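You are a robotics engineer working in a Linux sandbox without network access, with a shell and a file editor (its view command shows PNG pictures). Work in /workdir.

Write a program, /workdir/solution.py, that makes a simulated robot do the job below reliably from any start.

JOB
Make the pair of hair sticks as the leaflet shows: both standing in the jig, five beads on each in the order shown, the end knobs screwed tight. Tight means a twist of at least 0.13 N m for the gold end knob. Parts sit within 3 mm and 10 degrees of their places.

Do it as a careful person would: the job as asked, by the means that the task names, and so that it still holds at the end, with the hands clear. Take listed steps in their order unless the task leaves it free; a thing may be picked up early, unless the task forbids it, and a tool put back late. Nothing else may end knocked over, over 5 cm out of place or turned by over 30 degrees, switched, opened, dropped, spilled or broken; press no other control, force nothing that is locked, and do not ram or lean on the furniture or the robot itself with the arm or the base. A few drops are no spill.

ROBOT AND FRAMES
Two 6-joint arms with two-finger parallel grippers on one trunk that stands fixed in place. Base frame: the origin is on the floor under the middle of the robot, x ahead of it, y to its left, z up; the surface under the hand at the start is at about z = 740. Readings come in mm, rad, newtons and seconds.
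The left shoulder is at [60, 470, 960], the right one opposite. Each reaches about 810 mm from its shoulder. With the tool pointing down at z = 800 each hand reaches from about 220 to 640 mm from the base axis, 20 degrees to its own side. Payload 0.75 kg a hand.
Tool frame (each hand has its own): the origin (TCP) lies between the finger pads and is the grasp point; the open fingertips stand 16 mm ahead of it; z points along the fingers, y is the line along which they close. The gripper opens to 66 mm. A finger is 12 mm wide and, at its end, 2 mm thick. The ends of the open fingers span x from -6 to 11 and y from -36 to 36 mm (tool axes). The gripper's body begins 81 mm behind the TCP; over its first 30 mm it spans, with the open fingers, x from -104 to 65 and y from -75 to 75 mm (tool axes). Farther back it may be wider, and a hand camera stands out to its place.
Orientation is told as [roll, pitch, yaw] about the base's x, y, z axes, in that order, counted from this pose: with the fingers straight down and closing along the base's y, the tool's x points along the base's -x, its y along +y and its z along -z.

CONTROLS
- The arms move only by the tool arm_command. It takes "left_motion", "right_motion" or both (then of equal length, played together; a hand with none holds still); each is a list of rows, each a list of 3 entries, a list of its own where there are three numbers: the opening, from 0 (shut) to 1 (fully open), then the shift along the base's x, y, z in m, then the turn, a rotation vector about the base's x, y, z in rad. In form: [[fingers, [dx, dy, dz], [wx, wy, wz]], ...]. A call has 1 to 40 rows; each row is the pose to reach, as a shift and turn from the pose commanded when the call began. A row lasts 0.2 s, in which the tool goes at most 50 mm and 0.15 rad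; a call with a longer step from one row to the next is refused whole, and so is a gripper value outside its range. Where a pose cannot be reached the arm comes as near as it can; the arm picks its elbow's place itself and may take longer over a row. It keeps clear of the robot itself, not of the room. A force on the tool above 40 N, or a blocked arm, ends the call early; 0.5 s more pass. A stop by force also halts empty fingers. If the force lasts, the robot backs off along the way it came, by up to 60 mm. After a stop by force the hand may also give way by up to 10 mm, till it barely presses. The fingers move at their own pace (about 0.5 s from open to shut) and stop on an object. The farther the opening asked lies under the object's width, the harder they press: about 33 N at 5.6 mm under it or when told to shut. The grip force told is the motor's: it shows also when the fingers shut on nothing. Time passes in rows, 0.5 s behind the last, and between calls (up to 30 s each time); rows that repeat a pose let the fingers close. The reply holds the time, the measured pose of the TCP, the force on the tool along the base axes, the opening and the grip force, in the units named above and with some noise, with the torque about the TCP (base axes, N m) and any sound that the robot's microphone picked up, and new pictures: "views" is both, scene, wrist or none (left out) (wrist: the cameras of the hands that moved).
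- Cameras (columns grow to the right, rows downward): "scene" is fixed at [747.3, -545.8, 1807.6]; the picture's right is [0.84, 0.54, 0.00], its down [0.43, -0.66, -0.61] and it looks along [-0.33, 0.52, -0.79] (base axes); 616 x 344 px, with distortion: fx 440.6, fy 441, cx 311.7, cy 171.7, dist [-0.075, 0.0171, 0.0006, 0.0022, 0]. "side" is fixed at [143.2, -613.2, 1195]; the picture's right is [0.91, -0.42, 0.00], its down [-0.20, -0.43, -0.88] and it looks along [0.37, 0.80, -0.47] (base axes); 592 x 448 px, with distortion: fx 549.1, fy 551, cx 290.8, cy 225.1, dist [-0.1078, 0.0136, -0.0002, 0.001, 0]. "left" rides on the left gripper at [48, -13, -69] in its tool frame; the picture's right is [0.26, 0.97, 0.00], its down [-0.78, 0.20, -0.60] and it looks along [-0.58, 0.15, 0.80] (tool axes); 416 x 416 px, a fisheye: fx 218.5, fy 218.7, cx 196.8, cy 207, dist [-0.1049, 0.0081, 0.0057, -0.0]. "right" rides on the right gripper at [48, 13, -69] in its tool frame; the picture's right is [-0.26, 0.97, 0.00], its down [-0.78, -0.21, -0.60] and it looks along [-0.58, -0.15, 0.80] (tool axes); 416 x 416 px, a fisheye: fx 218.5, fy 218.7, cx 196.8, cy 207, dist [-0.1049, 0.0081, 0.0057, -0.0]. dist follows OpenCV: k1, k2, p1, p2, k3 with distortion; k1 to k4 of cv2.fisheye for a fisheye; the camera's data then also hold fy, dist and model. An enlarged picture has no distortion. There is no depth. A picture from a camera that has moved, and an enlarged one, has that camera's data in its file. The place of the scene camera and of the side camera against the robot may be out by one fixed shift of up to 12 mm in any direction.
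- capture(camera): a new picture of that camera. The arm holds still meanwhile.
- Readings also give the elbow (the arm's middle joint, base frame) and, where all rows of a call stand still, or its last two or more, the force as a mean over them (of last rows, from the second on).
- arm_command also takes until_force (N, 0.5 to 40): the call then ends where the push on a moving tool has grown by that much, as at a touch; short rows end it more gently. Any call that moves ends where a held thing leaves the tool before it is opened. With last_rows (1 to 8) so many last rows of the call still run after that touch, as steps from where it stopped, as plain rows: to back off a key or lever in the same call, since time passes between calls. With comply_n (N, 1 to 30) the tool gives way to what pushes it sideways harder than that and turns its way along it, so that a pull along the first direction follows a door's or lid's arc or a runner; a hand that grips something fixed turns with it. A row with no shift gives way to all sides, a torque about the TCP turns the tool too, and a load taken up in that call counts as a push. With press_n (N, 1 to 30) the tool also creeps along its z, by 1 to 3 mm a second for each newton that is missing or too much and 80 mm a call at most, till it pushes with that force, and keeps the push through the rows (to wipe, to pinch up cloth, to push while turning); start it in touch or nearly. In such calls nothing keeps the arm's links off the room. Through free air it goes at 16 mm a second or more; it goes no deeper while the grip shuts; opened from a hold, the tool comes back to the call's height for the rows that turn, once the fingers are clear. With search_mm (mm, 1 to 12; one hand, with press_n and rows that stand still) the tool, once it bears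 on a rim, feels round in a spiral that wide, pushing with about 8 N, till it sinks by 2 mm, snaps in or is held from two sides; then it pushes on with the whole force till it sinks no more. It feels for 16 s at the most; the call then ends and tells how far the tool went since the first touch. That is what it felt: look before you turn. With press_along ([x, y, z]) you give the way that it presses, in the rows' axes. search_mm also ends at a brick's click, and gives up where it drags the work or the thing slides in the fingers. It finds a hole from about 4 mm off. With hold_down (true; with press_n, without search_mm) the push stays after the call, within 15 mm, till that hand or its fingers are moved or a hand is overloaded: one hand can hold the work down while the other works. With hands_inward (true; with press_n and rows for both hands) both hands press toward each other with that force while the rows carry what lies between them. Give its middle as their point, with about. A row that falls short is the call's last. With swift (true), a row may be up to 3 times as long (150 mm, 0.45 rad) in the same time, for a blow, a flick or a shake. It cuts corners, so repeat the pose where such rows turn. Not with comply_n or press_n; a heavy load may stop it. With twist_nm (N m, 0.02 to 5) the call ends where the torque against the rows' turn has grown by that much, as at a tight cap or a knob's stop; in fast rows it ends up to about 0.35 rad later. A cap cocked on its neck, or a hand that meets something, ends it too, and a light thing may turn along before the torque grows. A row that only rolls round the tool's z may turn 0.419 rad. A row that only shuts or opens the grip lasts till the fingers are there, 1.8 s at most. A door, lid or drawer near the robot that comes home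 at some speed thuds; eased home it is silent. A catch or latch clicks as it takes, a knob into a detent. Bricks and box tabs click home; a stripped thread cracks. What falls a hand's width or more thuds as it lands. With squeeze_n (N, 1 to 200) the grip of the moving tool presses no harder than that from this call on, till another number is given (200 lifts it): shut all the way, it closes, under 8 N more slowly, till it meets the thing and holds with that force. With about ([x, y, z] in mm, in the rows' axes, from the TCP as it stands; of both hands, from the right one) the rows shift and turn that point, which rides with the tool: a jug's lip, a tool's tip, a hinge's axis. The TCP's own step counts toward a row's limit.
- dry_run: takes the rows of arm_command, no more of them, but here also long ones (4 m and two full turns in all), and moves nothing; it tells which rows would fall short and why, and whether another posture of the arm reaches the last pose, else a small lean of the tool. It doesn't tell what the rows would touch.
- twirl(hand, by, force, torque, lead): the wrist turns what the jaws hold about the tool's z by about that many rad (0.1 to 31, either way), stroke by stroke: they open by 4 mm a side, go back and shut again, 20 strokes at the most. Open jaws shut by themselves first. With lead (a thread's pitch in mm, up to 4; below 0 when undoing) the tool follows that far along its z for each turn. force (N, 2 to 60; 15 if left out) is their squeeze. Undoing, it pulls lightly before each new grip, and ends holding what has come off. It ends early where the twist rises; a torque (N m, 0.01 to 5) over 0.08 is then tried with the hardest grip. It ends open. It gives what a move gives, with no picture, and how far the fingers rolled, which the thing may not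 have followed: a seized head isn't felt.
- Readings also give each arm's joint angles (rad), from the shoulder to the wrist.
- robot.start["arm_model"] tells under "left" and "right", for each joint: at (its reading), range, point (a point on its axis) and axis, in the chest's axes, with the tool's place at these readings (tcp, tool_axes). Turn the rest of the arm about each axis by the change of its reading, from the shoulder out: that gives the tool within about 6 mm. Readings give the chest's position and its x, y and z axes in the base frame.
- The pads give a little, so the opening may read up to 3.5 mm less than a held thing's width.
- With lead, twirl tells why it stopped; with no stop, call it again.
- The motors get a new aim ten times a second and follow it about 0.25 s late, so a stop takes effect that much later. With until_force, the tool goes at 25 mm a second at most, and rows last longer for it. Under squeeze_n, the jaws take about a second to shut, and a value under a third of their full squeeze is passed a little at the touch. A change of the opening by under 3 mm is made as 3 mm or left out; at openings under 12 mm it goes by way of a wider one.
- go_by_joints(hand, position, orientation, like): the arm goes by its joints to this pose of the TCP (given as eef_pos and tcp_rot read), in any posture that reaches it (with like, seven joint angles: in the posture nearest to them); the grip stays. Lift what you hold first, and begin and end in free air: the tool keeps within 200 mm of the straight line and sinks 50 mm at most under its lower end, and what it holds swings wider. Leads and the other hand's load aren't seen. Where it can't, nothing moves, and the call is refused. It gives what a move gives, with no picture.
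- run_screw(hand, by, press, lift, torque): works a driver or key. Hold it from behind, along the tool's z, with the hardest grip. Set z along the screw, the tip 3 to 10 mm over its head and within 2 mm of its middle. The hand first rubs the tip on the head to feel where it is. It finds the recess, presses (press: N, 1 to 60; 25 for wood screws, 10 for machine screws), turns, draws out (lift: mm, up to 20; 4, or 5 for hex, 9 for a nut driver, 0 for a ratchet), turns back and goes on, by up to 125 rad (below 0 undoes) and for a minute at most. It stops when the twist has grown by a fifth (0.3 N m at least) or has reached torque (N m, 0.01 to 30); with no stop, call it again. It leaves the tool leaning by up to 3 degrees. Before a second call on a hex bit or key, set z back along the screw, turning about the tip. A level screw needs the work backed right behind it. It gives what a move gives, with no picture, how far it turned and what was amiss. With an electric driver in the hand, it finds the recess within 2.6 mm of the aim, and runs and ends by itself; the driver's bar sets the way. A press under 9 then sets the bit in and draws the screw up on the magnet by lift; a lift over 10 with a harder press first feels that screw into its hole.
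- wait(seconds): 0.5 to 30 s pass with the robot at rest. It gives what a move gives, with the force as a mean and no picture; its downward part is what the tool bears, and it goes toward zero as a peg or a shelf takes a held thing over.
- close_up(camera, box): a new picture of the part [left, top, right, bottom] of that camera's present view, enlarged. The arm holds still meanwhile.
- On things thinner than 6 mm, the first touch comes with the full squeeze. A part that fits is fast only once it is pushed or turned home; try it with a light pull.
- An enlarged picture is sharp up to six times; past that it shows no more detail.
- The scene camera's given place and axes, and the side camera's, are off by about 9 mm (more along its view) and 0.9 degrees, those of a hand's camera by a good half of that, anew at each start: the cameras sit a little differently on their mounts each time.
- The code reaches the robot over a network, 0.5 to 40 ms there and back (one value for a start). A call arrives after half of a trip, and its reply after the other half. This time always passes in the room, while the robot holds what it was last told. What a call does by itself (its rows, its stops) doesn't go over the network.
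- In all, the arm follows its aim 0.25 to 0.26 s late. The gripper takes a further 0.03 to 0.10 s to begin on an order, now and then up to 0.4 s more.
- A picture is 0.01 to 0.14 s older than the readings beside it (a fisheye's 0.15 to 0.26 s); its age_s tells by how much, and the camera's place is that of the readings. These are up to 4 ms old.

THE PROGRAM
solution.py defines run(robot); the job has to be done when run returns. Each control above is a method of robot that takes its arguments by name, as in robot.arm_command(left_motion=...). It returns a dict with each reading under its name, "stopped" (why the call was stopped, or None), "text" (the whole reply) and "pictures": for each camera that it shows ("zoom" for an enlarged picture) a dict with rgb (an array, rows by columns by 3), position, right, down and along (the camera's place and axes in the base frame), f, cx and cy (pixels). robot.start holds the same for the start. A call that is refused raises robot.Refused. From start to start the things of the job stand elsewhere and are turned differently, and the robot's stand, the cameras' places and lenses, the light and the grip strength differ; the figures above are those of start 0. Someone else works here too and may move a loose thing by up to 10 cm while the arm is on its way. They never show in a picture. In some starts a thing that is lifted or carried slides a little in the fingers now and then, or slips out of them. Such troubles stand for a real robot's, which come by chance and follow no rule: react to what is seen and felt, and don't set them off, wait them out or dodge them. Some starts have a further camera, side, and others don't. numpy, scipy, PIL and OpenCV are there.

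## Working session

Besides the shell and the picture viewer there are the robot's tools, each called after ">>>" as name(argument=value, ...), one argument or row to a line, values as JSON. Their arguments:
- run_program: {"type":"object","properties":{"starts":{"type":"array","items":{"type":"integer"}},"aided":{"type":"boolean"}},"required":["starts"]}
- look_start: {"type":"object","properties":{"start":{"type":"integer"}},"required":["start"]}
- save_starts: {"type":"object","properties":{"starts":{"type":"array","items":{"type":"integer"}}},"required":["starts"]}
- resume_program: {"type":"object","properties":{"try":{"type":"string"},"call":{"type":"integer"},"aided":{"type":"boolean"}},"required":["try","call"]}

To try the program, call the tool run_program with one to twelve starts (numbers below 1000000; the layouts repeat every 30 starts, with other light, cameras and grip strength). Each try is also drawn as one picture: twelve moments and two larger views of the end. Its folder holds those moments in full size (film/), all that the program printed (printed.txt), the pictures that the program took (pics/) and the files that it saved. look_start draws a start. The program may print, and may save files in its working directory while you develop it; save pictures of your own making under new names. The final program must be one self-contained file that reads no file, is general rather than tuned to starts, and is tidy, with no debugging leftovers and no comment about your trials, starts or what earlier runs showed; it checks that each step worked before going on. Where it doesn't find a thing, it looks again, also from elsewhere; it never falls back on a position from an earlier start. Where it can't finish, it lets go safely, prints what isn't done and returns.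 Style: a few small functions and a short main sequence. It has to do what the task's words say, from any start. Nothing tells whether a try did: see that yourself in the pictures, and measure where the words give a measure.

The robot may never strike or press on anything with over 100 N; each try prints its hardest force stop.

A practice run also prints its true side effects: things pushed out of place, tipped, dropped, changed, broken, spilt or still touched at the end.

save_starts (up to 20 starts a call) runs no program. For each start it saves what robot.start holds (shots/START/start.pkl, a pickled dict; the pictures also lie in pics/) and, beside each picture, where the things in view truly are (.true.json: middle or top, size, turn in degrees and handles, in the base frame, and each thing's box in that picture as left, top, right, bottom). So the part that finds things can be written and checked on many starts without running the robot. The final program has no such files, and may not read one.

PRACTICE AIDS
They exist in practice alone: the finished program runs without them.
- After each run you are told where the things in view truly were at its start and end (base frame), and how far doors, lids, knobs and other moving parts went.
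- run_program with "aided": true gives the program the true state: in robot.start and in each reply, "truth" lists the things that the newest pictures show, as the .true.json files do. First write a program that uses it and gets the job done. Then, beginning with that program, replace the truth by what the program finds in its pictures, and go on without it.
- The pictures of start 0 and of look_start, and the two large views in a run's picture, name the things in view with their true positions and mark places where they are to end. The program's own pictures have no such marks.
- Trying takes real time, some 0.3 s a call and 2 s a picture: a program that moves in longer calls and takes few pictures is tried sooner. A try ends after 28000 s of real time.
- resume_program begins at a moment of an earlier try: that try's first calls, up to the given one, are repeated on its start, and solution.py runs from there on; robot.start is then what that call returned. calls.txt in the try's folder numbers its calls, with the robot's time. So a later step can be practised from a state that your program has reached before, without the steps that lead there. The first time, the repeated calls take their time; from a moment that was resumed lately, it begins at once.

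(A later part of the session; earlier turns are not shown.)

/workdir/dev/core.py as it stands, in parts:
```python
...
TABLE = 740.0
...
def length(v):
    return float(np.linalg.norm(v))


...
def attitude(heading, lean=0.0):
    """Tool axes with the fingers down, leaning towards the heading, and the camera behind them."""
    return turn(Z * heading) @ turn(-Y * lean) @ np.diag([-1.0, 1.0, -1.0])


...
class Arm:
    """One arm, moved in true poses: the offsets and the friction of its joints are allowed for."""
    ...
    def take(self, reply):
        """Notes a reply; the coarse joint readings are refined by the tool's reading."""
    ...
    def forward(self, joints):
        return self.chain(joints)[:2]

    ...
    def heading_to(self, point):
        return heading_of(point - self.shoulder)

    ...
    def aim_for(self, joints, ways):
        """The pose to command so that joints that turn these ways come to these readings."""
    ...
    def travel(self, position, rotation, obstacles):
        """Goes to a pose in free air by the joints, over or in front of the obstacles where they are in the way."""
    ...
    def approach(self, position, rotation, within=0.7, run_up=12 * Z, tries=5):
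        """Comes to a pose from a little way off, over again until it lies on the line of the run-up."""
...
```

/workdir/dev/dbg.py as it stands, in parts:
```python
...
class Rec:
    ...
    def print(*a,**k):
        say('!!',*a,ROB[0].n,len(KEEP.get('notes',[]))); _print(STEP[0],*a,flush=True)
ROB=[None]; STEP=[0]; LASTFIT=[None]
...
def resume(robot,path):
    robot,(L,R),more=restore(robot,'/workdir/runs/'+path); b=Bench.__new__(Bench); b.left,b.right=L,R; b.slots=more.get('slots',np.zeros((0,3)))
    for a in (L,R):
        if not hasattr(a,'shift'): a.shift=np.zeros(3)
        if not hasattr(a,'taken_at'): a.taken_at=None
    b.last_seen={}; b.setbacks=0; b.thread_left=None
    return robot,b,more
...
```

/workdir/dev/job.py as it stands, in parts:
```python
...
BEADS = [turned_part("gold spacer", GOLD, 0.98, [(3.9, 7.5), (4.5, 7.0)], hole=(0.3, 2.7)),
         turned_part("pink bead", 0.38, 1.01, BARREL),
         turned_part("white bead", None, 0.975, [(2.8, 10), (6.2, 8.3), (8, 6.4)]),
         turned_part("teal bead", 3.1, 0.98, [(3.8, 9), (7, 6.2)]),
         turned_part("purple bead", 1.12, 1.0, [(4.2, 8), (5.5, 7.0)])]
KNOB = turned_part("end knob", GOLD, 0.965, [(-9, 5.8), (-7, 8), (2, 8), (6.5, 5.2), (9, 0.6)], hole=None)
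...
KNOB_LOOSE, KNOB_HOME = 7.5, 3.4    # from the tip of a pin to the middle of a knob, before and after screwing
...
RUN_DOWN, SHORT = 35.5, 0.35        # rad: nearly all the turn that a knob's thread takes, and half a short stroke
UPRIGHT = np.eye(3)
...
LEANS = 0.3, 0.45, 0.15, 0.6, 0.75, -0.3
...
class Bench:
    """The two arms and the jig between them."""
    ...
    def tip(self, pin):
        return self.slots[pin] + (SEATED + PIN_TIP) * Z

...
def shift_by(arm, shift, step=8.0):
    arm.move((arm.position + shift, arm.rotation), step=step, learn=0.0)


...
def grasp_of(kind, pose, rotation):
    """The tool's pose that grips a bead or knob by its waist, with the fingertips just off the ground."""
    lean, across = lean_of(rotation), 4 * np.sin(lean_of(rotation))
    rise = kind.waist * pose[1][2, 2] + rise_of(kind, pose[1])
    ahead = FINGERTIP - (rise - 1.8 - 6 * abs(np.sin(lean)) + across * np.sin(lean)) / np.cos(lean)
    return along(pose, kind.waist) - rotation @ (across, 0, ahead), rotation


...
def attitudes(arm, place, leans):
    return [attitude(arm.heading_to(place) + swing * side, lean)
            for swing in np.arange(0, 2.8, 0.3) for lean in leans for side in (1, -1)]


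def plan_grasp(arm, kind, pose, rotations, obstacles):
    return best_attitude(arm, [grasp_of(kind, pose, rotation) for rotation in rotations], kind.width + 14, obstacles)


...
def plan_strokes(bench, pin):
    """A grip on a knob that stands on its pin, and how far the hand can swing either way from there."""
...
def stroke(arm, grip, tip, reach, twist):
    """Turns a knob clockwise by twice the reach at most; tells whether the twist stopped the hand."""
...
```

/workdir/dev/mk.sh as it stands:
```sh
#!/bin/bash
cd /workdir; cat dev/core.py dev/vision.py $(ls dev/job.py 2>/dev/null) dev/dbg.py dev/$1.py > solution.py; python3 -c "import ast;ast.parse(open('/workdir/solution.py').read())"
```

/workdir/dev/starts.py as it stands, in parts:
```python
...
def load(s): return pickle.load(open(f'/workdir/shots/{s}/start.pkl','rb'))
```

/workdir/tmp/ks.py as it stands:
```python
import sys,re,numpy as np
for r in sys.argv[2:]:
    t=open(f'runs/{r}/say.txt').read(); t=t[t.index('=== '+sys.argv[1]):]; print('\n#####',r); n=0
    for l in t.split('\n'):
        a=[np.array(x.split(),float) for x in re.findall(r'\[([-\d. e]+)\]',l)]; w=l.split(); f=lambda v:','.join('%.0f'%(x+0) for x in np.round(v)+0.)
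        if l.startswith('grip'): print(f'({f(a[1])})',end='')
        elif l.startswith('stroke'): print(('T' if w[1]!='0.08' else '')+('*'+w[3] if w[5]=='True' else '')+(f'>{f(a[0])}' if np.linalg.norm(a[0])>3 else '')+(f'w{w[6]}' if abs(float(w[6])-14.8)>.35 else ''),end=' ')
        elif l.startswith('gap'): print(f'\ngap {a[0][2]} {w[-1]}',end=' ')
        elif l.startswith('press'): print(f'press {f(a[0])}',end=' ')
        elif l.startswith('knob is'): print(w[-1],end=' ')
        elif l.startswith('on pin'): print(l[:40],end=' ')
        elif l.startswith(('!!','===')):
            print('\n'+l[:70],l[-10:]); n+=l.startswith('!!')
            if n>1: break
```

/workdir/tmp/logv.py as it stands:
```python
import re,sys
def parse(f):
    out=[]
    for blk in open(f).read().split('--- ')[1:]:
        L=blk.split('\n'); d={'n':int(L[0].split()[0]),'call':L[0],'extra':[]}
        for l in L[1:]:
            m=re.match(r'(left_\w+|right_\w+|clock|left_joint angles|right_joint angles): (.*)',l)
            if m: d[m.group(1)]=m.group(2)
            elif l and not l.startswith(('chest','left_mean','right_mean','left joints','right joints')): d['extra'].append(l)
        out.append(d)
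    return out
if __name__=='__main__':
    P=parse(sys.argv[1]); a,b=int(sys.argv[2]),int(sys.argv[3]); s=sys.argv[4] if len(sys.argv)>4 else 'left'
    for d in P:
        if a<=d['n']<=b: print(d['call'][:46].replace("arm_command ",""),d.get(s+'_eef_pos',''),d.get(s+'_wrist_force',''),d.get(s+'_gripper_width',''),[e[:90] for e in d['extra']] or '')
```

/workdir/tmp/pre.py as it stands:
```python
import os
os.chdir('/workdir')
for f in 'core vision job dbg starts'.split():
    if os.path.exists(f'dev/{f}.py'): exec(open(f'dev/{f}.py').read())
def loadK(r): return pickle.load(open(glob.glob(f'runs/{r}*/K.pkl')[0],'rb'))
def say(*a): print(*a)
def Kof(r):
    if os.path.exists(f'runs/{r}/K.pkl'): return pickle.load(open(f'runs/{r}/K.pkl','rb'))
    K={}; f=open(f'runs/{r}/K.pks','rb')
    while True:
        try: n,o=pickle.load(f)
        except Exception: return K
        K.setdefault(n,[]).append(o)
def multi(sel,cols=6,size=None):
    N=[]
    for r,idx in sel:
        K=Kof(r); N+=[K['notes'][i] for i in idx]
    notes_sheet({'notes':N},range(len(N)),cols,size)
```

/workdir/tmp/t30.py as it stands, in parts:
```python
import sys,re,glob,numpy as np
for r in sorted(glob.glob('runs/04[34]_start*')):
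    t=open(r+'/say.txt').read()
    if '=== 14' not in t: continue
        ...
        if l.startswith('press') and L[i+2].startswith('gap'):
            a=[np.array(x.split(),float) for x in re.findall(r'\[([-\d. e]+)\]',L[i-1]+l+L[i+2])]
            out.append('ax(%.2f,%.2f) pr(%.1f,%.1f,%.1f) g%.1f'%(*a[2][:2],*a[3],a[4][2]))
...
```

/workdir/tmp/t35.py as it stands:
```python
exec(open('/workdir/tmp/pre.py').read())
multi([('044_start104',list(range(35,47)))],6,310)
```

View /workdir/tmp/m.png

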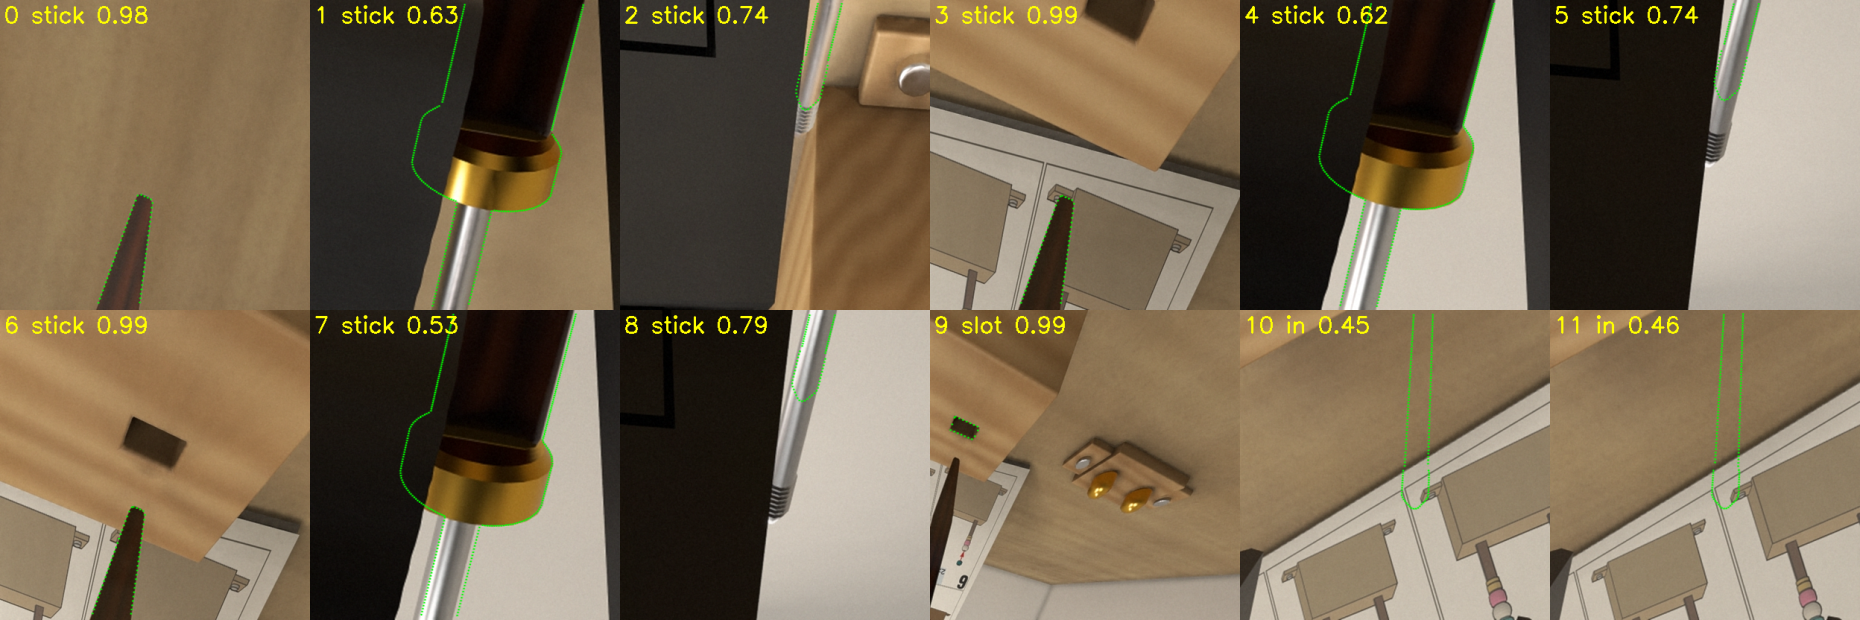

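```bash
cd /workdir; cat > tmp/t36.py <<'E'
exec(open('/workdir/tmp/pre.py').read())
import re,glob
def say(*a): pass
for r in sorted(glob.glob('runs/04[34]_start*')):
    t=open(r+'/say.txt').read()
    for k in (2,3):
        if f'=== {k} ' not in t: continue
        seg=t[t.index(f'=== {k} '):]; seg=seg[:seg.index('===',5)] if '===' in seg[5:] else seg
        L=seg.split('\n'); out=[]
        for i,l in enumerate(L):
            if l.startswith('in hand'):
                a=[np.array(x.split(),float) for x in re.findall(r'\[([-\d. e]+)\]',l)]
                out.append('%5.1f,%5.1f,%5.2f(%s)'%(a[0][0],a[0][2],a[1][2],L[i-1].split()[-1]))
        print(r[5:].ljust(13),k,' '.join(out[:6]),'ease',seg.count('\nease'),seg.count('!!'))
E
python3 tmp/t36.py
```

```text
043_start100  2 -25.8, -9.9,-0.43(3) -26.0, -9.9,-0.43(3) -26.1,-10.0,-0.43(3) ease 1 0
043_start100  3 -25.5,-11.2,-0.43(3) -25.9,-11.3,-0.44(3) -25.7,-11.4,-0.44(3) ease 1 0
043_start101  2 -26.1,-10.1,-0.44(3) -28.0, -8.4,-0.41(3) -27.6, -8.5,-0.41(3) ease 1 0
043_start101  3 -25.5,-11.0,-0.44(3) -24.3,-10.6,-0.44(3) -24.8,-10.7,-0.44(3) ease 1 0
043_start103  2 -24.9,-11.9,-0.45(3) -25.6,-11.7,-0.44(3) -25.9,-11.7,-0.44(3) ease 2 0
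043_start103  3 -25.7, -9.9,-0.45(3) -26.2, -9.8,-0.44(3) -26.2, -9.7,-0.44(3) ease 1 0
043_start92   2 -25.9, -9.4,-0.44(3) -25.8, -9.6,-0.43(3) -25.9, -9.5,-0.43(3) ease 1 0
043_start92   3 -25.9,-10.7,-0.44(3) -26.2, -9.8,-0.44(3) -26.1, -9.7,-0.44(3) ease 1 0
043_start93   2 -25.8, -9.8,-0.43(3) -26.3, -9.5,-0.43(3) -26.2, -9.0,-0.43(3) ease 1 0
043_start93   3 -26.7, -9.8,-0.43(3) -27.6, -8.3,-0.44(3) -27.5, -7.9,-0.44(3) ease 1 0
043_start96   2 -26.8,-10.2,-0.43(3) -26.7,-10.0,-0.43(2) -26.8,-10.0,-0.43(2) ease 1 0
043_start96   3 -25.4,-10.2,-0.44(2) -25.8,-10.6,-0.44(2) -25.8,-10.5,-0.44(2) ease 1 0
043_start97   2 -27.0, -9.6,-0.42(3) -25.2,-10.9,-0.44(3) -24.6,-11.2,-0.44(3) ease 1 0
043_start97   3 -25.7,-10.8,-0.44(3) -25.8,-10.9,-0.44(3) -25.8,-11.0,-0.44(3) ease 1 0
043_start99   2 -24.7,-11.0,-0.44(3) -25.5,-11.2,-0.44(3) -25.4,-11.2,-0.44(3) ease 1 0
043_start99   3 -25.6,-10.4,-0.44(3) -25.7,-10.7,-0.44(3) -25.8,-10.5,-0.44(3) ease 1 0
044_start104  2 -28.3, -8.3,-0.40(3) -30.5, -6.3,-0.37(3) -34.2, -3.2,-0.31(3) ease 3 0
044_start104  3 -28.2, -9.0,-0.40(3) -31.1, -6.4,-0.36(3) -34.9, -3.7,-0.30(3) ease 5 8
044_start105  2 -25.8,-10.9,-0.44(2) -25.9,-10.9,-0.44(2) -26.2,-11.2,-0.44(2) ease 1 0
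044_start105  3 -26.3, -9.9,-0.44(2) -26.7,-10.4,-0.44(2) -26.5,-10.1,-0.44(2) ease 1 0
044_start106  2 -26.4, -9.1,-0.44(3) -26.5, -9.3,-0.44(3) -26.4, -9.5,-0.44(3) ease 1 0
044_start106  3 -26.1,-10.3,-0.44(3) -26.3,-10.7,-0.44(3) -26.0,-10.8,-0.44(3) ease 1 0
044_start107  2 -25.9,-10.3,-0.43(3) -26.2,-10.5,-0.43(3) -26.2,-10.3,-0.43(3) ease 1 0
044_start107  3 -25.5,-10.4,-0.43(3) -25.6,-10.3,-0.43(3) -23.8, -9.8,-0.44(3) ease 1 0
044_start108  2 -25.4,-10.2,-0.44(3) -25.7,-10.4,-0.44(3) -25.7,-10.2,-0.44(3) ease 1 0
044_start108  3 -26.0,-10.7,-0.44(3) -26.1,-10.9,-0.44(3) -26.1,-10.6,-0.44(3) ease 1 0
044_start110  2 -26.0,-12.5,-0.44(3) -25.3,-11.8,-0.45(3) -25.4,-11.7,-0.44(3) ease 1 0
044_start110  3 -26.6,-10.9,-0.44(3) -26.5,-10.6,-0.43(3) -26.2,-10.7,-0.44(3) ease 1 0
044_start111  2 -26.9, -8.7,-0.42(3) -26.0, -9.2,-0.43(3) -28.1, -7.4,-0.40(3) ease 3 0
044_start111  3 -25.7, -9.8,-0.44(3) -25.6, -9.7,-0.43(3) -25.6, -9.7,-0.43(3) ease 1 0
044_start112  2 -25.4,-10.6,-0.44(3) -25.4,-10.6,-0.44(3) -25.1,-10.2,-0.44(3) ease 1 0
044_start112  3 -25.3,-10.1,-0.43(3) -25.1,-10.4,-0.43(3) -25.6,-10.4,-0.43(3) ease 1 0
044_start113  2 -25.9,-10.8,-0.44(3) -25.3,-11.0,-0.44(3) -25.2,-10.7,-0.44(3) ease 1 0
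044_start113  3 -25.9,-10.7,-0.44(3) -27.8, -8.9,-0.41(3) -25.9,-10.6,-0.44(3) ease 1 0
044_start114  2 -25.3,-10.2,-0.44(3) -25.9, -9.8,-0.43(3) -26.1,-10.1,-0.43(3) ease 1 0
044_start114  3 -26.1,-10.4,-0.44(3) -25.9, -9.9,-0.43(3) -26.1, -9.7,-0.44(3) ease 1 0
044_start123  2 -25.3, -9.6,-0.43(3) -25.5, -9.5,-0.43(3) -25.4, -9.8,-0.43(3) ease 1 0
044_start123  3 -26.4,-10.1,-0.44(3) -26.5,-10.2,-0.44(3) -26.5,-10.4,-0.44(3) ease 1 0
044_start95   2 -25.4,-10.6,-0.44(3) -26.2,-11.1,-0.44(3) -25.8,-10.3,-0.44(3) ease 1 0
044_start95   3 -25.6,-10.1,-0.44(3) -25.3,-10.6,-0.44(3) -25.7,-10.7,-0.44(3) ease 1 0
```

```bash
cd /workdir; grep -n '^!!' runs/044_start107/say.txt | cut -c1-140; grep -n '^!!' runs/044_start112/say.txt | cut -c1-140;  grep -n '^!!' runs/044_start114/say.txt | cut -c1-140; awk '/^=== 6/,0' runs/044_start114/say.txt | head -50 | cut -c1-150
```

```text
136:!! Trying again: the pictures do not agree. 556 143
143:!! Trying again: the pictures do not agree. 588 151
150:!! Trying again: the pictures do not agree. 619 159
157:!! Trying again: the pictures do not agree. 652 167
193:!! Trying again: there is no room to move the end knob. 779 201
266:!! Trying again: no loose end knob is to be seen. 1054 234
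329:!! END 2846.4 1211 251
279:!! Trying again: no loose end knob is to be seen. 1019 212
342:!! END 2677.0 1200 229
75:!! Trying again: the pink bead is not where it was thought to be. 316 86
77:!! Trying again: no loose pink bead is to be seen. 358 92
79:!! Trying again: no loose pink bead is to be seen. 400 98
81:!! Trying again: no loose pink bead is to be seen. 442 104
83:!! Trying again: no loose pink bead is to be seen. 484 110
85:!! Trying again: no loose pink bead is to be seen. 526 116
87:!! Trying again: no loose pink bead is to be seen. 566 120
88:!! FAILED threading the left pink bead 566 120
=== 6 threading the right pink bead 554.3 253 68
seen pink bead [255.52 -82.81 749.54] 0.0 0.0 [ 1.09 -0.2 ]
seen pink bead [253.68 -82.77 749.18] 0.0 0.0 [1.01 0.  ]
near [253.7  -83.9  749.32] 0.81
at [ 0.39 -0.04  1.34] [ 2.07 -0.3  13.53]
held [ 2.07 -0.   13.53] [ 2.37  1.08 13.73] [ 0.02 -0.01  1.  ] 0.7 16.0
tip [376.3   92.73 937.45] [-1.27  1.25  1.92] [0.04, 0.19, 0.21]
held [ 2.07 -0.   13.53] [ 2.53  0.98 14.13] [0. 0. 1.] 0.74 16.0
ease [0. 0. 0.] [0.3  0.25 0.17] [-2.3  1.7 -1.9] 16.0
down [ -0.58   0.24 -45.2 ] [ 0.1  0.8 -1.1] 16.0
on pin [ 0.09 -1.04 -1.18] 0.83 [4.98 0.72 0.27]
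=== 7 threading the left pink bead 625.9 287 79
seen pink bead [ 348.39 -196.77  750.45] 0.0 0.0 [ 1.03 -0.05]
seen pink bead [ 348.18 -196.82  750.23] 0.0 0.0 [ 1.03 -0.04]
near [ 347.73 -197.18  751.34] 0.85
at [0.14 0.24 0.14] [ 1.48 -0.1  12.03]
held [ 1.48 -0.   12.03] [ 1.82  0.23 12.19] [-0.02  0.02  1.  ] 0.79 16.0
put [ 0.45  0.56 -1.05] [ 0.5  0.  -0.3]
seen pink bead [251.22  95.88 744.89] 0.0 0.0 [1.06 0.  ]
seen pink bead [252.78  97.34 748.08] 0.0 0.0 [-0. -0.]
!! Trying again: the pink bead is not where it was thought to be. 316 86
there is no room over the pink bead
!! Trying again: no loose pink bead is to be seen. 358 92
there is no room over the pink bead
!! Trying again: no loose pink bead is to be seen. 400 98
there is no room over the pink bead
!! Trying again: no loose pink bead is to be seen. 442 104
there is no room over the pink bead
!! Trying again: no loose pink bead is to be seen. 484 110
there is no room over the pink bead
!! Trying again: no loose pink bead is to be seen. 526 116
there is no room over the pink bead
!! Trying again: no loose pink bead is to be seen. 566 120
!! FAILED threading the left pink bead 566 120
cpu 163.59
```

```bash
cd /workdir; cat > tmp/t35.py <<'E'
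exec(open('/workdir/tmp/pre.py').read())
multi([('044_start114',[84,85,86,87,88,89]),('044_start107',[140,141,142,148,149,150])],6,310)
E
python3 tmp/t35.py; python3 tmp/logv.py runs/044_start114/log.txt 305 316 | cut -c1-150;  python3 tmp/logv.py runs/044_start114/log.txt 305 312 right | cut -c1-150; sed -n 256,268p runs/044_start107/say.txt | cut -c1-150;  sed -n 270,281p runs/044_start112/say.txt | cut -c1-150
```

```text
305 {'right_motion': 40} [325.7, 328.6, 954.3] [0.2, 0.0, 0.9] 66.0 
306 {'right_motion': 6} [325.7, 328.5, 954.3] [0.3, -0.4, 0.5] 66.0 
307 {'right_motion': 10} [325.7, 328.5, 954.3] [-0.7, 0.8, 0.5] 66.0 
308 {'right_motion': 9} [325.7, 328.5, 954.3] [0.3, 0.8, 0.8] 66.0 
309 {'right_motion': 6} [325.7, 328.5, 954.3] [-0.1, 0.3, -0.5] 66.0 
310 {'right_motion': 3} [325.8, 328.5, 954.3] [-0.2, 0.0, -0.4] 66.0 
311 {'right_motion': 11} [325.8, 328.5, 954.3] [-0.8, 0.1, 0.2] 66.0 
312 close_up {'camera': 'right', 'box': [149,     ['3.52 times; it has an f, cx and cy of its own']
313 {'right_motion': 40} [325.8, 328.5, 954.4] [0.6, -0.8, 0.9] 66.0 
314 {'left_motion': 40} [176.9, 121.0, 911.8] [-1.9, 5.4, -0.4] 32.0 
315 {'left_motion': 19} [250.6, 97.3, 805.7] [-0.7, -1.0, -0.6] 32.0 
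316 close_up {'camera': 'left', 'box': [161, 9    ['4.49 times; it has an f, cx and cy of its own']
305 {'right_motion': 40} [245.1, 99.1, 802.6] [2.4, 3.6, -0.8] 16.0 
306 {'right_motion': 6} [244.7, 99.4, 774.3] [0.6, 1.9, 0.0] 16.0 
307 {'right_motion': 10} [245.5, 100.1, 761.6] [2.2, 3.8, -1.1] 16.0 
308 {'right_motion': 9} [245.2, 100.1, 756.1] [0.5, 0.0, -0.3] 16.0 
309 {'right_motion': 6} [245.0, 99.5, 756.2] [-0.3, -0.6, -0.8] 16.0 
310 {'right_motion': 3} [245.0, 99.4, 756.1] [4.2, 6.6, -1.1] 31.2 
311 {'right_motion': 11} [244.2, 98.2, 797.3] [0.9, 2.5, -1.7] 31.2 
312 close_up {'camera': 'right', 'box': [149,     ['3.52 times; it has an f, cx and cy of its own']
grip [-1.83  0.95 -1.72] [ 0.51 -0.27 -1.29]
held [ 0.89  0.   11.95] [ 3.28  0.47 12.02] [ 0.02 -0.05  1.  ] 0.78 14.8
gap [ 0.    0.3  -0.48] 0.61
grip [-0.25 -0.1  -1.33] [-0.25 -0.1  -1.33]
held [ 0.89  0.   11.95] [ 1.04  0.52 10.48] [-0.05 -0.04  1.  ] 0.81 15.0
gap [ 0.07  0.31 -0.92] 0.53
on pin [-2.1   1.57 -0.07] 0.92 [ 4.86  0.27 -0.88]
knob is on True
=== 15 screwing on the left end knob 2304.0 1010 219
there is no room over the end knob
!! Trying again: no loose end knob is to be seen. 1054 234
seen end knob [486.18 332.22 756.39] 0.0 0.0 [0.27 0.9  0.58]
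seen end knob [486.88 332.75 758.51] 0.0 0.0 [0.41 0.91 0.7 ]
held [ 0.89 -0.   11.95] [ 3.53  0.56 13.87] [0.01 0.01 1.  ] 0.71 14.8
gap [-0.28 -0.35 -1.03] 0.57
grip [ 0.15  0.82 -0.45] [ 0.15  0.82 -0.45]
held [ 0.89 -0.   11.95] [-0.14  0.69 11.43] [-0.1  -0.06  0.99] 0.59 14.8
gap [-0.29  0.21 -0.63] 0.53
on pin [1.68 1.42 1.23] 0.92 [ 4.76  0.23 -0.86]
knob is on True
=== 15 screwing on the left end knob 2124.9 981 203
there is no room over the end knob
!! Trying again: no loose end knob is to be seen. 1019 212
seen end knob [536.94 336.75 757.07] 0.0 0.0 [0.45 0.89 0.57]
seen end knob [537.08 336.37 757.62] 0.0 0.0 [0.28 0.92 0.58]
```

View /workdir/tmp/m.png

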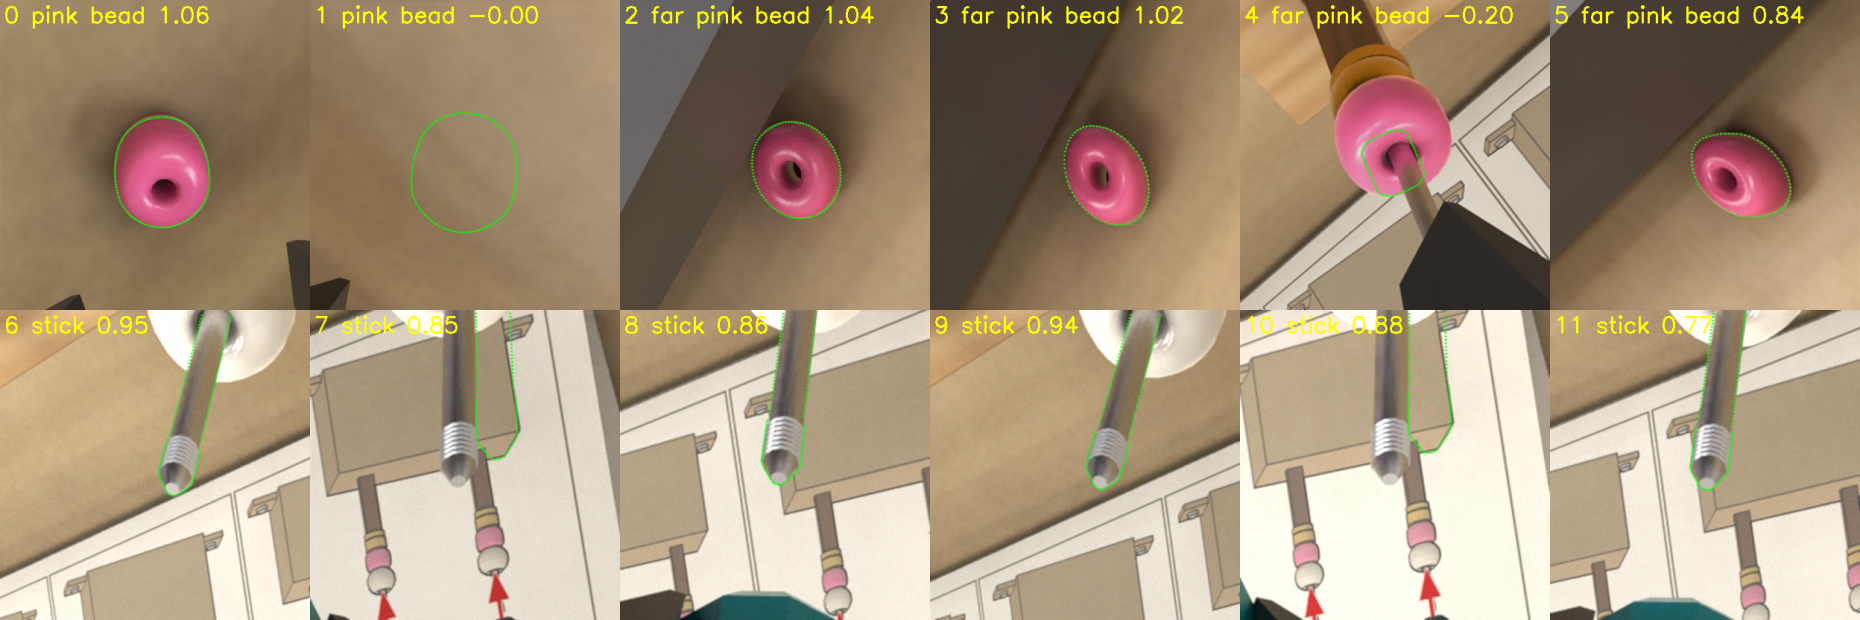

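```bash
cd /workdir; cat > tmp/t37.py <<'E'
exec(open('/workdir/tmp/pre.py').read())
import multiprocessing as mp
class R: pass
n,st,more=pickle.load(open('runs/044_start114/ck_5.pkl','rb'))
b=Bench.__new__(Bench); arms=[]
for d in st:
    a=Arm.__new__(Arm); a.__dict__.update(d); arms.append(a)
b.left,b.right=arms; b.slots=more['slots']; b.setbacks=0
def f(p):
    p=np.array([*p,TABLE+7.]); k=BEADS[1]; s=''
    for a in arms:
        r=plan_grasp(a,k,(p,UPRIGHT),attitudes(a,p,LEANS),b.obstacles)
        s+=a.side[0] if r is not None else '.'
    return s
if __name__=='__main__':
    print(b.slots, arms[0].limits.T)
    xs=list(range(170,420,15)); ys=list(range(240,-200,-30))
    with mp.Pool(4) as P: out=P.map(f,[(x,y) for x in xs for y in ys])
    print('    ',' '.join('%4d'%y for y in ys))
    for i,x in enumerate(xs): print('%4d'%x,' '.join('%4s'%s for s in out[i*len(ys):(i+1)*len(ys)]))
E
nproc; time python3 tmp/t37.py
```

```text
2
[[377.57  91.48 817.03]
 [375.92 171.6  817.18]] [[-3.05 -1.82  0.03 -3.05 -1.83 -3.05]
 [ 3.05  1.22  3.11  3.05  2.2   3.05]]
      240  210  180  150  120   90   60   30    0  -30  -60  -90 -120 -150 -180
 170   ..   ..   ..   ..   ..   ..   ..   ..   ..   ..   ..   ..   ..   ..   ..
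 185   ..   ..   ..   ..   ..   ..   ..   ..   ..   ..   ..   ..   ..   ..   ..
 200   ..   ..   ..   ..   ..   ..   ..   ..   ..   ..   ..   ..   ..   ..   ..
 215   l.   l.   l.   l.   l.   l.   lr   lr   lr   lr   lr   .r   .r   .r   .r
 230   l.   l.   l.   l.   l.   lr   lr   lr   lr   lr   lr   lr   .r   .r   .r
 245   l.   l.   l.   l.   l.   lr   lr   lr   lr   lr   lr   lr   lr   .r   .r
 260   l.   l.   l.   l.   lr   lr   lr   lr   lr   lr   lr   lr   lr   lr   .r
 275   l.   l.   lr   lr   lr   lr   lr   lr   lr   lr   lr   lr   lr   lr   lr
 290   l.   l.   l.   lr   lr   lr   lr   lr   lr   lr   lr   lr   lr   lr   lr
 305   l.   l.   l.   lr   lr   lr   lr   lr   lr   lr   lr   lr   lr   lr   lr
 320   l.   l.   l.   l.   lr   lr   lr   lr   lr   lr   lr   lr   lr   lr   lr
 335   l.   l.   ..   ..   ..   ..   lr   lr   lr   lr   lr   lr   lr   lr   .r
 350   l.   l.   ..   ..   ..   ..   lr   lr   lr   lr   lr   lr   lr   lr   .r
 365   l.   l.   ..   ..   ..   ..   ..   lr   lr   lr   lr   lr   lr   lr   .r
 380   l.   l.   ..   ..   ..   ..   ..   lr   lr   lr   lr   lr   lr   lr   .r
 395   l.   l.   ..   ..   ..   ..   ..   .r   lr   lr   lr   lr   lr   .r   .r
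 410   l.   l.   ..   ..   ..   ..   .r   .r   lr   lr   lr   lr   lr   .r   .r
real	1m12.849s
user	2m23.617s
sys	0m0.116s
```

```bash
cd /workdir; cat > tmp/t38.py <<'E'
import re,glob,numpy as np
np.set_printoptions(precision=2,suppress=True,linewidth=200)
R=[];D=[];W=[]
for r in sorted(glob.glob('runs/04[234]_start*')):
    k=0
    for l in open(r+'/say.txt'):
        if l.startswith('tip'):
            a=[np.array(x.replace(',',' ').split(),float) for x in re.findall(r'\[([-\d., e]+)\]',l)]; k+=1
            R.append(a[2].max()); D.append(np.linalg.norm(a[1]))
            if R[-1]>0.55 or (D[-1]>4 and k>2): print(r[5:],k,a[1],a[2])
print(len(R),np.percentile(R,[50,90,97,100]),np.percentile(D,[50,90,97,100]))
E=[l for r in glob.glob('runs/04[34]_start*') for l in re.findall(r'\n(ease \[[^\]]*\])[^\n]*\ndown',open(r+'/say.txt').read())]
import collections; print(collections.Counter(['first' if re.fullmatch(r'ease \[[-0. ]*\]',e) else 'later' for e in E]))
E
python3 tmp/t38.py
```

```text
043_start101 10 [ 1.9  -0.42  0.76] [0.44 0.26 0.69]
043_start93 1 [-0.28  0.08  0.22] [0.42 0.16 0.57]
043_start96 6 [-0.17 -0.5   0.24] [0.29 0.34 0.57]
044_start110 5 [ 1.19 -0.83 -0.21] [0.69 0.25 0.45]
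044_start95 2 [ 0.9  -0.22 -0.49] [0.39 0.62 0.26]
044_start95 11 [-0.94 -0.75  0.17] [0.6  0.12 0.51]
276 [0.15 0.28 0.42 0.69] [0.79 1.67 2.17 3.02]
Counter({'first': 219, 'later': 4})
```

```bash
cd /workdir; python3 tmp/ks.py 14 044_start107 044_start108 044_start111 044_start112 044_start113 044_start123 2>/dev/null | grep -o '[^ ]*\*[^ ]*\|[^ ]*T[^ ]*\|####.*\|=== 1.' | sed 's/([^)]*)//' | tr '\n' ' ' | sed 's/#####/\n/g'
```

```text
 044_start107 === 14 Trying True *0.06 *0.25 T*0.07 T*0.06 T*-0.04 T*-0.03 True === 15 Trying 
 044_start108 === 14 True *0.14 *0.06 T T T T The True === 15 True *-0.2 *0.25 T*0.21 T T*0.21 T*0.22 True 
 044_start111 === 14 True *0.23 *0.11 T*-0.34 T T T True === 15 Trying True *-0.25 *0.23 T T T*0.19 T*0.21 True 
 044_start112 === 14 True *-0.21 *0.22 T*0.18 T*0.22 T*0.21 T*0.22 True === 15 Trying True *-0.04 *0.2 T*0.18 T*0.22 T*0.21 T*0.22 True 
 044_start113 === 14 True *0.09 *0.25>-1,0,6 T*0.07 T T T True === 15 True *0.19 *0.23 T T T T The True 
 044_start123 === 14 *-0.31 *0.13 *0.21 *0.2 *0.11 T T T T The True === 15 True *-0.02 *0.23 T T T T The 
```

```bash
cd /workdir; grep -l 'torque\|twirl' dev/e*.py; for f in $(grep -l 'torque\|twirl' dev/e*.py | tail -4); do echo "# $f"; cut -c1-220 $f | head -24; done; grep -A12 'twist_nm.: 0.135' runs/044_start112/log.txt | sed -n 1,14p | cut -c1-250
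```

```text
dev/e12.py
dev/e20.py
dev/e21.py
dev/e22.py
# dev/e12.py
def main(robot):
    robot,(L,Rr),more=restore(robot,'/workdir/runs/019_start0/ck_over.pkl'); held=more['held']; slot=more['slot']
    def measure():
        nonlocal held
        P,R=L.pose; p=measure_stick(L,(P+R@held[0],R@held[1])); P,R=L.pose; held=(p[0]-P)@R,R.T@p[1]
        print('held',held[0],held[1][:,2]*100,'point',held[0]+POINT*held[1][:,2],L.width); return p
    def over(h):
        Rt=held[1].T
        return slot+h*Z-Rt@(held[0]+POINT*held[1][:,2]),Rt
    slots=[]
    for i in range(2):
        measure(); L.move(over(10)); measure()
        v=snap(L,'slot',slot,12); p,sc=fit_outline(v,SLOT,(slot,np.eye(3)),6,np.array([5,5,.01])); print('slot',p[0],slot,sc); slot=p[0]; slots.append(slot)
        L.approach(*over(4)); print('err',L.position-over(4)[0],L.force); snap(L,'z',slot,14)
        for h in (-8,-62):
            L.move(over(h),step=4,learn=0); print(h,'err',L.position-over(h)[0],L.force,L.reply['left_ft_torque'],L.width)
        snap(L,'z')
        L.grip(25); print(L.reply['text'][-200:]); snap(L,'z')
        P,R=L.pose; L.move((P-40*X,R),step=8); snap(L,'z')
        v=snap(L,'z',slot+50*Z,25); p,sc=fit_outline(v,STICK,(slot+50*Z,np.eye(3)),15,np.array([.5,.5,10]),0,9.); print('collar',p[0]-slot,sc)
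        if i: break
        c=np.array([388,267,764.]); R=attitude(-1.585,-0.45); L.opening=30
        L.move((P+[-60,60,80],R@np.eye(3) if 0 else L.rotation),(c+[0,30,150],R),(c+[0,30,30],R))
        pose=measure_stick(L,(c,lying(-1.585))); print(pose)
# dev/e20.py
def swung(pose, centre, angle, sink=0.0):
    R=turn(Z*angle); return centre+R@(pose[0]-centre)-sink*Z, R@pose[1]
def tk(robot,arm,name,place):
    v=snap(arm,'k',place,22)
    ts=[t for t in robot.last.get('truth',[]) if 'knob' in t['name'] and t['centre'][2]>900]
    say(name,[(t['centre'],{k:v for k,v in t.items() if k not in('centre','name','box','size')}) for t in ts], np.array(arm.reply['left_ft_torque']), arm.force, arm.width)
def main(robot):
    robot,b,more=resume(robot,'032_start0/ck_beads.pkl')
    arm=b.left; slot=b.slots[1]
    held=fetch(b,KNOB,b.jig+(67,222,0),[0.3])
    (position,rotation),tip=line_up(b,KNOB,held,slot)
    save('over',robot,b,position=position,rotation=rotation,tip=tip,held=held)
    p,R=swung((position,rotation),tip,0.9)
    arm.approach(p+4*Z,R); tk(robot,arm,'over',tip)
    for d in (1,3,5,7,9):
        arm.move((p-d*Z,R),step=2,learn=0.); say(d,arm.position-p,arm.force)
    tk(robot,arm,'down',tip)
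    for s in range(3):
        for a in (-0.6,-1.2,-1.8):
            arm.move(*[swung((p,R),tip,x,7) for x in np.linspace(a+0.5,a,6)],learn=0.)
            say(a,arm.position-swung((p,R),tip,a)[0]); tk(robot,arm,'turn',tip)
        arm.grip(28); z=p[2]-arm.position[2]
        arm.move(*[swung((p,R),tip,x,z) for x in np.linspace(-1.7,0,18)],learn=0.)
        say(arm.position-p); tk(robot,arm,'back',tip)
# dev/e21.py
def swung(pose, centre, angle, sink=0.0):
    R=turn(Z*angle); return centre+R@(pose[0]-centre)-sink*Z, R@pose[1]
def tk(robot,arm,name,place,want):
    txt=arm.reply['text']; snd=[l for l in txt.split('\n') if 'sound' in l or 'crack' in l]
    v=snap(arm,'k',place,22); tr=robot.last.get('truth',[])
    t=[t for t in tr if 'knob' in t['name'] and t['centre'][2]>900][0]
    st=[t['yaw'] for t in tr if 'stick' in t['name'] and t['centre'][1]>100]
    say(name,robot.n,t['centre'][2],t['foot_top_z'],t['yaw'],st,'tq',arm.reply['left_ft_torque'][2],'lag',round(turn_between(want[1],arm.rotation)[2],3),arm.position-want[0],arm.force[2],arm.width,snd)
    return t
def main(robot):
    robot,b,more=resume(robot,'033_start0/ck_over.pkl')
    arm=b.left; position,rotation,tip=more['position'],more['rotation'],more['tip']
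    p,R=swung((position,rotation),tip,1.0)
    arm.approach(p+4*Z,R); arm.move((p-6*Z,R),step=2,learn=0.)
    z=p[2]-arm.position[2]; z0=z; done=0; near=False
    for s in range(34):
        if near and s%1==0: save(f's{s}',robot,b,p=p,R=R,tip=tip,z=z)
        edges=[0,-0.5,-1,-1.5,-2] if near else [0,-2]
        for a0,a in zip(edges,edges[1:]):
            arm.move(*[swung((p,R),tip,x,z+3) for x in np.arange(a0-0.1,a-0.01,-0.1)],learn=0.)
            t=tk(robot,arm,f'{s} {a}',tip,swung((p,R),tip,a))
        near=t['foot_top_z'][0]<=931
        done+=2; z=z0+done/6.283*0.7
        arm.grip(28)
# dev/e22.py
def swung(pose, centre, angle, sink=0.0):
    R=turn(Z*angle); return centre+R@(pose[0]-centre)-sink*Z, R@pose[1]
def push(arm,poses):
    path=np.array(arm.route(poses,30.))-arm.offsets; aims=[]; ways=getattr(arm,'ways',np.zeros(6))
    for last,j in zip([arm.joints,*path],path):
        ways=np.clip(ways+(j-last)/0.001,-1,1); aims.append(arm.aim_for(j,ways))
    arm.ways=ways; arm.send(aims)
def tk(robot,arm,name,place,want):
    r=arm.reply; tq=np.array(r['left_ft_torque']); ax=arm.forward(arm.joints)[1][:,2]
    v=snap(arm,'k',place,22); tr=robot.last.get('truth',[])
    t=[t for t in tr if 'knob' in t['name'] and t['centre'][2]>900][0]
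    st=[t['yaw'] for t in tr if 'stick' in t['name'] and t['centre'][1]>100]
    say(name,t['yaw'],st,'tz',tq[2],'troll',round(-tq@ax,3),'lag',round(turn_between(want[1],arm.rotation)[2]*1000),'F',r['left_grasp_force'],round(arm.position[2]-want[0][2],1))
def main(robot):
    r0=robot.start
    robot,b,more=resume(robot,'033_start0/ck_over.pkl')
    arm=b.left; position,rotation,tip=more['position'],more['rotation'],more['tip']
    arm.take(r0); arm.aim=arm.aim_for(arm.joints,np.zeros(6)); arm.opening=0
    p,R=swung((position,rotation),tip,1.0)
    for s in range(2):
        a0=0
        for a in ([-0.5,-1,-1.3,-1.5,-1.6,-1.7,-1.8,-1.9,-2.0,-2.1,-2.2,-2.3,-2.4,-2.6] if s==0 else [-0.05,-.1,-.15,-.2,-.3,-.5,-.8,-1.2,-1.6,-2]):
            push(arm,[swung((p,R),tip,x,6.5) for x in np.linspace(a0,a,int((a0-a)/0.1)+2)[1:]]); a0=a
            tk(robot,arm,f'{s} {a}',tip,swung((p,R),tip,a))
--- 934 arm_command {'left_motion': 12, 'twist_nm': 0.135}
clock: 2046.4
left_eef_pos: [469.0, 37.2, 954.8]
left_tcp_rot: [-0.028, -0.331, -0.625]
left_wrist_force: [3.0, -3.2, 2.3]
left_ft_torque: [0.16, 0.17, 0.07]
left_gripper_width: 14.8
left_grasp_force: 33.7
left_joint angles: [0.827, 0.66, 0.0, 0.967, -0.042, 1.183, 0.204]
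left_elbow: [217.0, 299.9, 1160.0]
right_eef_pos: [326.7, -330.6, 949.9]
right_tcp_rot: [-0.037, -0.061, 0.044]
right_wrist_force: [-0.3, 1.0, -1.2]
--
```

```bash
cd /workdir; python3 - <<'E'
import pickle,glob,os
for r in (108,111,113,123,112):
    f=f'runs/044_start{r}/ck_15.pkl'
    n,st,more=pickle.load(open(f,'rb')); print(r,n,more['slots'].round().tolist())
    os.system(f"grep -o 'left_grasp_force: [0-9.]*' runs/044_start{r}/log.txt | cut -d' ' -f2 | sort -n | tail -50 | head -1")
E
```

```text
33.3
33.3
33.3
30.3
33.3
108 1057 [[475.0, 90.0, 818.0], [475.0, 170.0, 818.0]]
111 1141 [[424.0, 44.0, 819.0], [424.0, 125.0, 819.0]]
113 1236 [[530.0, 55.0, 820.0], [528.0, 135.0, 819.0]]
123 1143 [[409.0, 35.0, 819.0], [410.0, 116.0, 819.0]]
112 1199 [[469.0, 43.0, 819.0], [468.0, 124.0, 820.0]]
```

```bash
cd /workdir; cat > dev/e34.py <<'E'
def yaws(arm,tip):
    r=arm.robot.capture(camera='left')
    T=[t for t in r['truth'] if length((np.array(t['centre'])-tip)[:2])<30 and t['centre'][2]>800 and ('knob' in t['name'] or 'stick' in t['name'])]
    T.sort(key=lambda t:t['centre'][2]); return [t['yaw'] for t in T], T[-1]['centre']
def main(robot):
    robot,bench,_=resume(robot,'044_start123/ck_15.pkl'); ROB[0]=robot
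    arm=bench.left; pin=1; tip=bench.tip(pin)
    grip,reach=plan_strokes(bench,pin); arm.opening=30.
    arm.travel(grip[0]+35*Z,grip[1],bench.obstacles); arm.approach(*grip); say('before',yaws(arm,tip))
    for tw in (0.1,0.11,0.12,0.13,0.135):
        stroke(arm,grip,tip,SHORT,tw); say(yaws(arm,tip))
    shift_by(arm,30*Z)
    g=grasp_of(KNOB,(tip+(KNOB_HOME+1.5)*Z,UPRIGHT),attitude(arm.heading_to(tip),0.0))
    arm.travel(g[0]+35*Z,g[1],bench.obstacles)
    for tq in (0.1,0.13,0.16,0.2,0.3):
        arm.opening=30.; arm.approach(*g); arm.grip(0)
        r=arm.take(robot.twirl(hand='left',by=1.0,force=60,torque=tq,lead=0.7))
        say('twirl',tq,[l for l in r['text'].split('\n') if not l.startswith(('left_','right_','chest','clock'))],r['stopped'])
        arm.aim=arm.aim_for(arm.joints,np.zeros(6)); arm.aim=arm.forward(arm.joints); say(yaws(arm,tip))
E
dev/mk.sh e34
```

```text
(no output)
```

>>> resume_program(
  try="044_start123",
  call=1143,
  aided=true,
)

```text
start 123: the program ran to its end; ended at 2940 s after 92 calls; force stops 0; side effects: none; picture: runs/057_start123/film.png
truly, at the start (base frame, mm): brown hair stick middle [338.0, 302.0, 764.0], turned 0.0 degrees; gold spacer bead middle [381.0, -224.0, 748.0], turned -89.0 degrees; pink barrel bead middle [329.0, -133.0, 751.0], turned -89.0 degrees; white pearl bead middle [432.0, -269.0, 752.0], turned -89.0 degrees; teal faceted bead middle [380.0, -178.0, 751.0], turned -89.0 degrees; purple drum bead middle [332.0, -271.0, 749.0], turned -89.0 degrees; brown hair stick middle [386.0, 302.0, 764.0], turned 0.0 degrees; gold spacer bead middle [429.0, -131.0, 748.0], turned -89.0 degrees; pink barrel bead middle [382.0, -270.0, 751.0], turned -89.0 degrees; white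 pearl bead middle [330.0, -179.0, 752.0], turned -89.0 degrees; teal faceted bead middle [331.0, -225.0, 751.0], turned -89.0 degrees; purple drum bead middle [430.0, -177.0, 749.0], turned -89.0 degrees; gold end knob middle [496.0, 322.0, 757.0], turned -91.0 degrees; gold end knob middle [535.0, 241.0, 748.0], turned -22.0 degrees; orange barrel bead middle [379.0, -132.0, 751.0], turned -89.0 degrees; bead tray middle [380.0, -201.0, 744.0], turned -89.0 degrees
truly, at the end (base frame, mm): brown hair stick middle [423.0, 40.0, 841.0], turned 89.0 degrees; gold spacer bead middle [424.0, 40.0, 871.0], turned -112.0 degrees; pink barrel bead middle [423.0, 121.0, 883.0], turned -104.0 degrees; white pearl bead middle [424.0, 40.0, 898.0], turned -79.0 degrees; teal faceted bead middle [424.0, 40.0, 913.0], turned -61.0 degrees; purple drum bead middle [423.0, 40.0, 925.0], turned -84.0 degrees; brown hair stick middle [423.0, 121.0, 841.0], turned 90.0 degrees; pink barrel bead middle [424.0, 40.0, 883.0], turned -40.0 degrees; white pearl bead middle [423.0, 121.0, 898.0], turned -88.0 degrees; teal faceted bead middle [424.0, 121.0, 913.0], turned -79.0 degrees; purple drum bead middle [424.0, 121.0, 925.0], turned -70.0 degrees; gold end knob middle [424.0, 121.0, 941.0], turned 140.0 degrees; gold end knob middle [424.0, 40.0, 941.0], turned -48.0 degrees; green faceted bead middle [432.0, -224.0, 751.0], turned -89.0 degrees; bead tray middle [382.0, -202.0, 744.0], turned -89.0 degrees; orange barrel bead middle [380.0, -133.0, 751.0], turned -89.0 degrees
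```

```bash
cd /workdir; R=$(ls runs | tail -1); grep -v '^grip' runs/$R/say.txt | cut -c1-400
```

```text
before ([89.0, 138.0], [423.0, 120.0, 941.0])
stroke 0.1 0.35 -0.34 0.14 False 14.8 [-0.88 -0.54 -0.06]
([86.0, 136.0], [422.0, 121.0, 941.0])
stroke 0.11 0.35 -0.16 0.07 True 14.8 [-0.57  0.77 -0.7 ]
([86.0, 135.0], [422.0, 121.0, 941.0])
stroke 0.12 0.35 -0.34 0.16 False 14.8 [-1.61  1.26 -0.11]
([86.0, 135.0], [422.0, 120.0, 941.0])
stroke 0.13 0.35 -0.34 0.1 False 14.8 [-1.51 -0.13  0.47]
([86.0, 136.0], [422.0, 120.0, 941.0])
stroke 0.14 0.35 -0.34 0.15 False 14.8 [-1.28 -0.17  0.01]
([86.0, 135.0], [422.0, 120.0, 941.0])
twirl 0.1 ['fingers rolled: 0.209', 'strokes: 2', 'stopped: the twist at the wrist rose to the torque asked for'] the twist at the wrist rose to the torque asked for
([86.0, 136.0], [422.0, 119.0, 941.0])
twirl 0.13 ['fingers rolled: 0.0', 'strokes: 0', 'stopped: the jaws are shut, and hold nothing'] the jaws are shut, and hold nothing
([86.0, 136.0], [422.0, 119.0, 941.0])
twirl 0.16 ['fingers rolled: 0.0', 'strokes: 0', 'stopped: the jaws are shut, and hold nothing'] the jaws are shut, and hold nothing
([86.0, 136.0], [422.0, 119.0, 941.0])
twirl 0.2 ['fingers rolled: 0.0', 'strokes: 0', 'stopped: the jaws are shut, and hold nothing'] the jaws are shut, and hold nothing
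([86.0, 136.0], [422.0, 119.0, 941.0])
twirl 0.3 ['fingers rolled: 0.0', 'strokes: 0', 'stopped: the jaws are shut, and hold nothing'] the jaws are shut, and hold nothing
([90.0, 140.0], [424.0, 121.0, 941.0])
cpu 3.66
```

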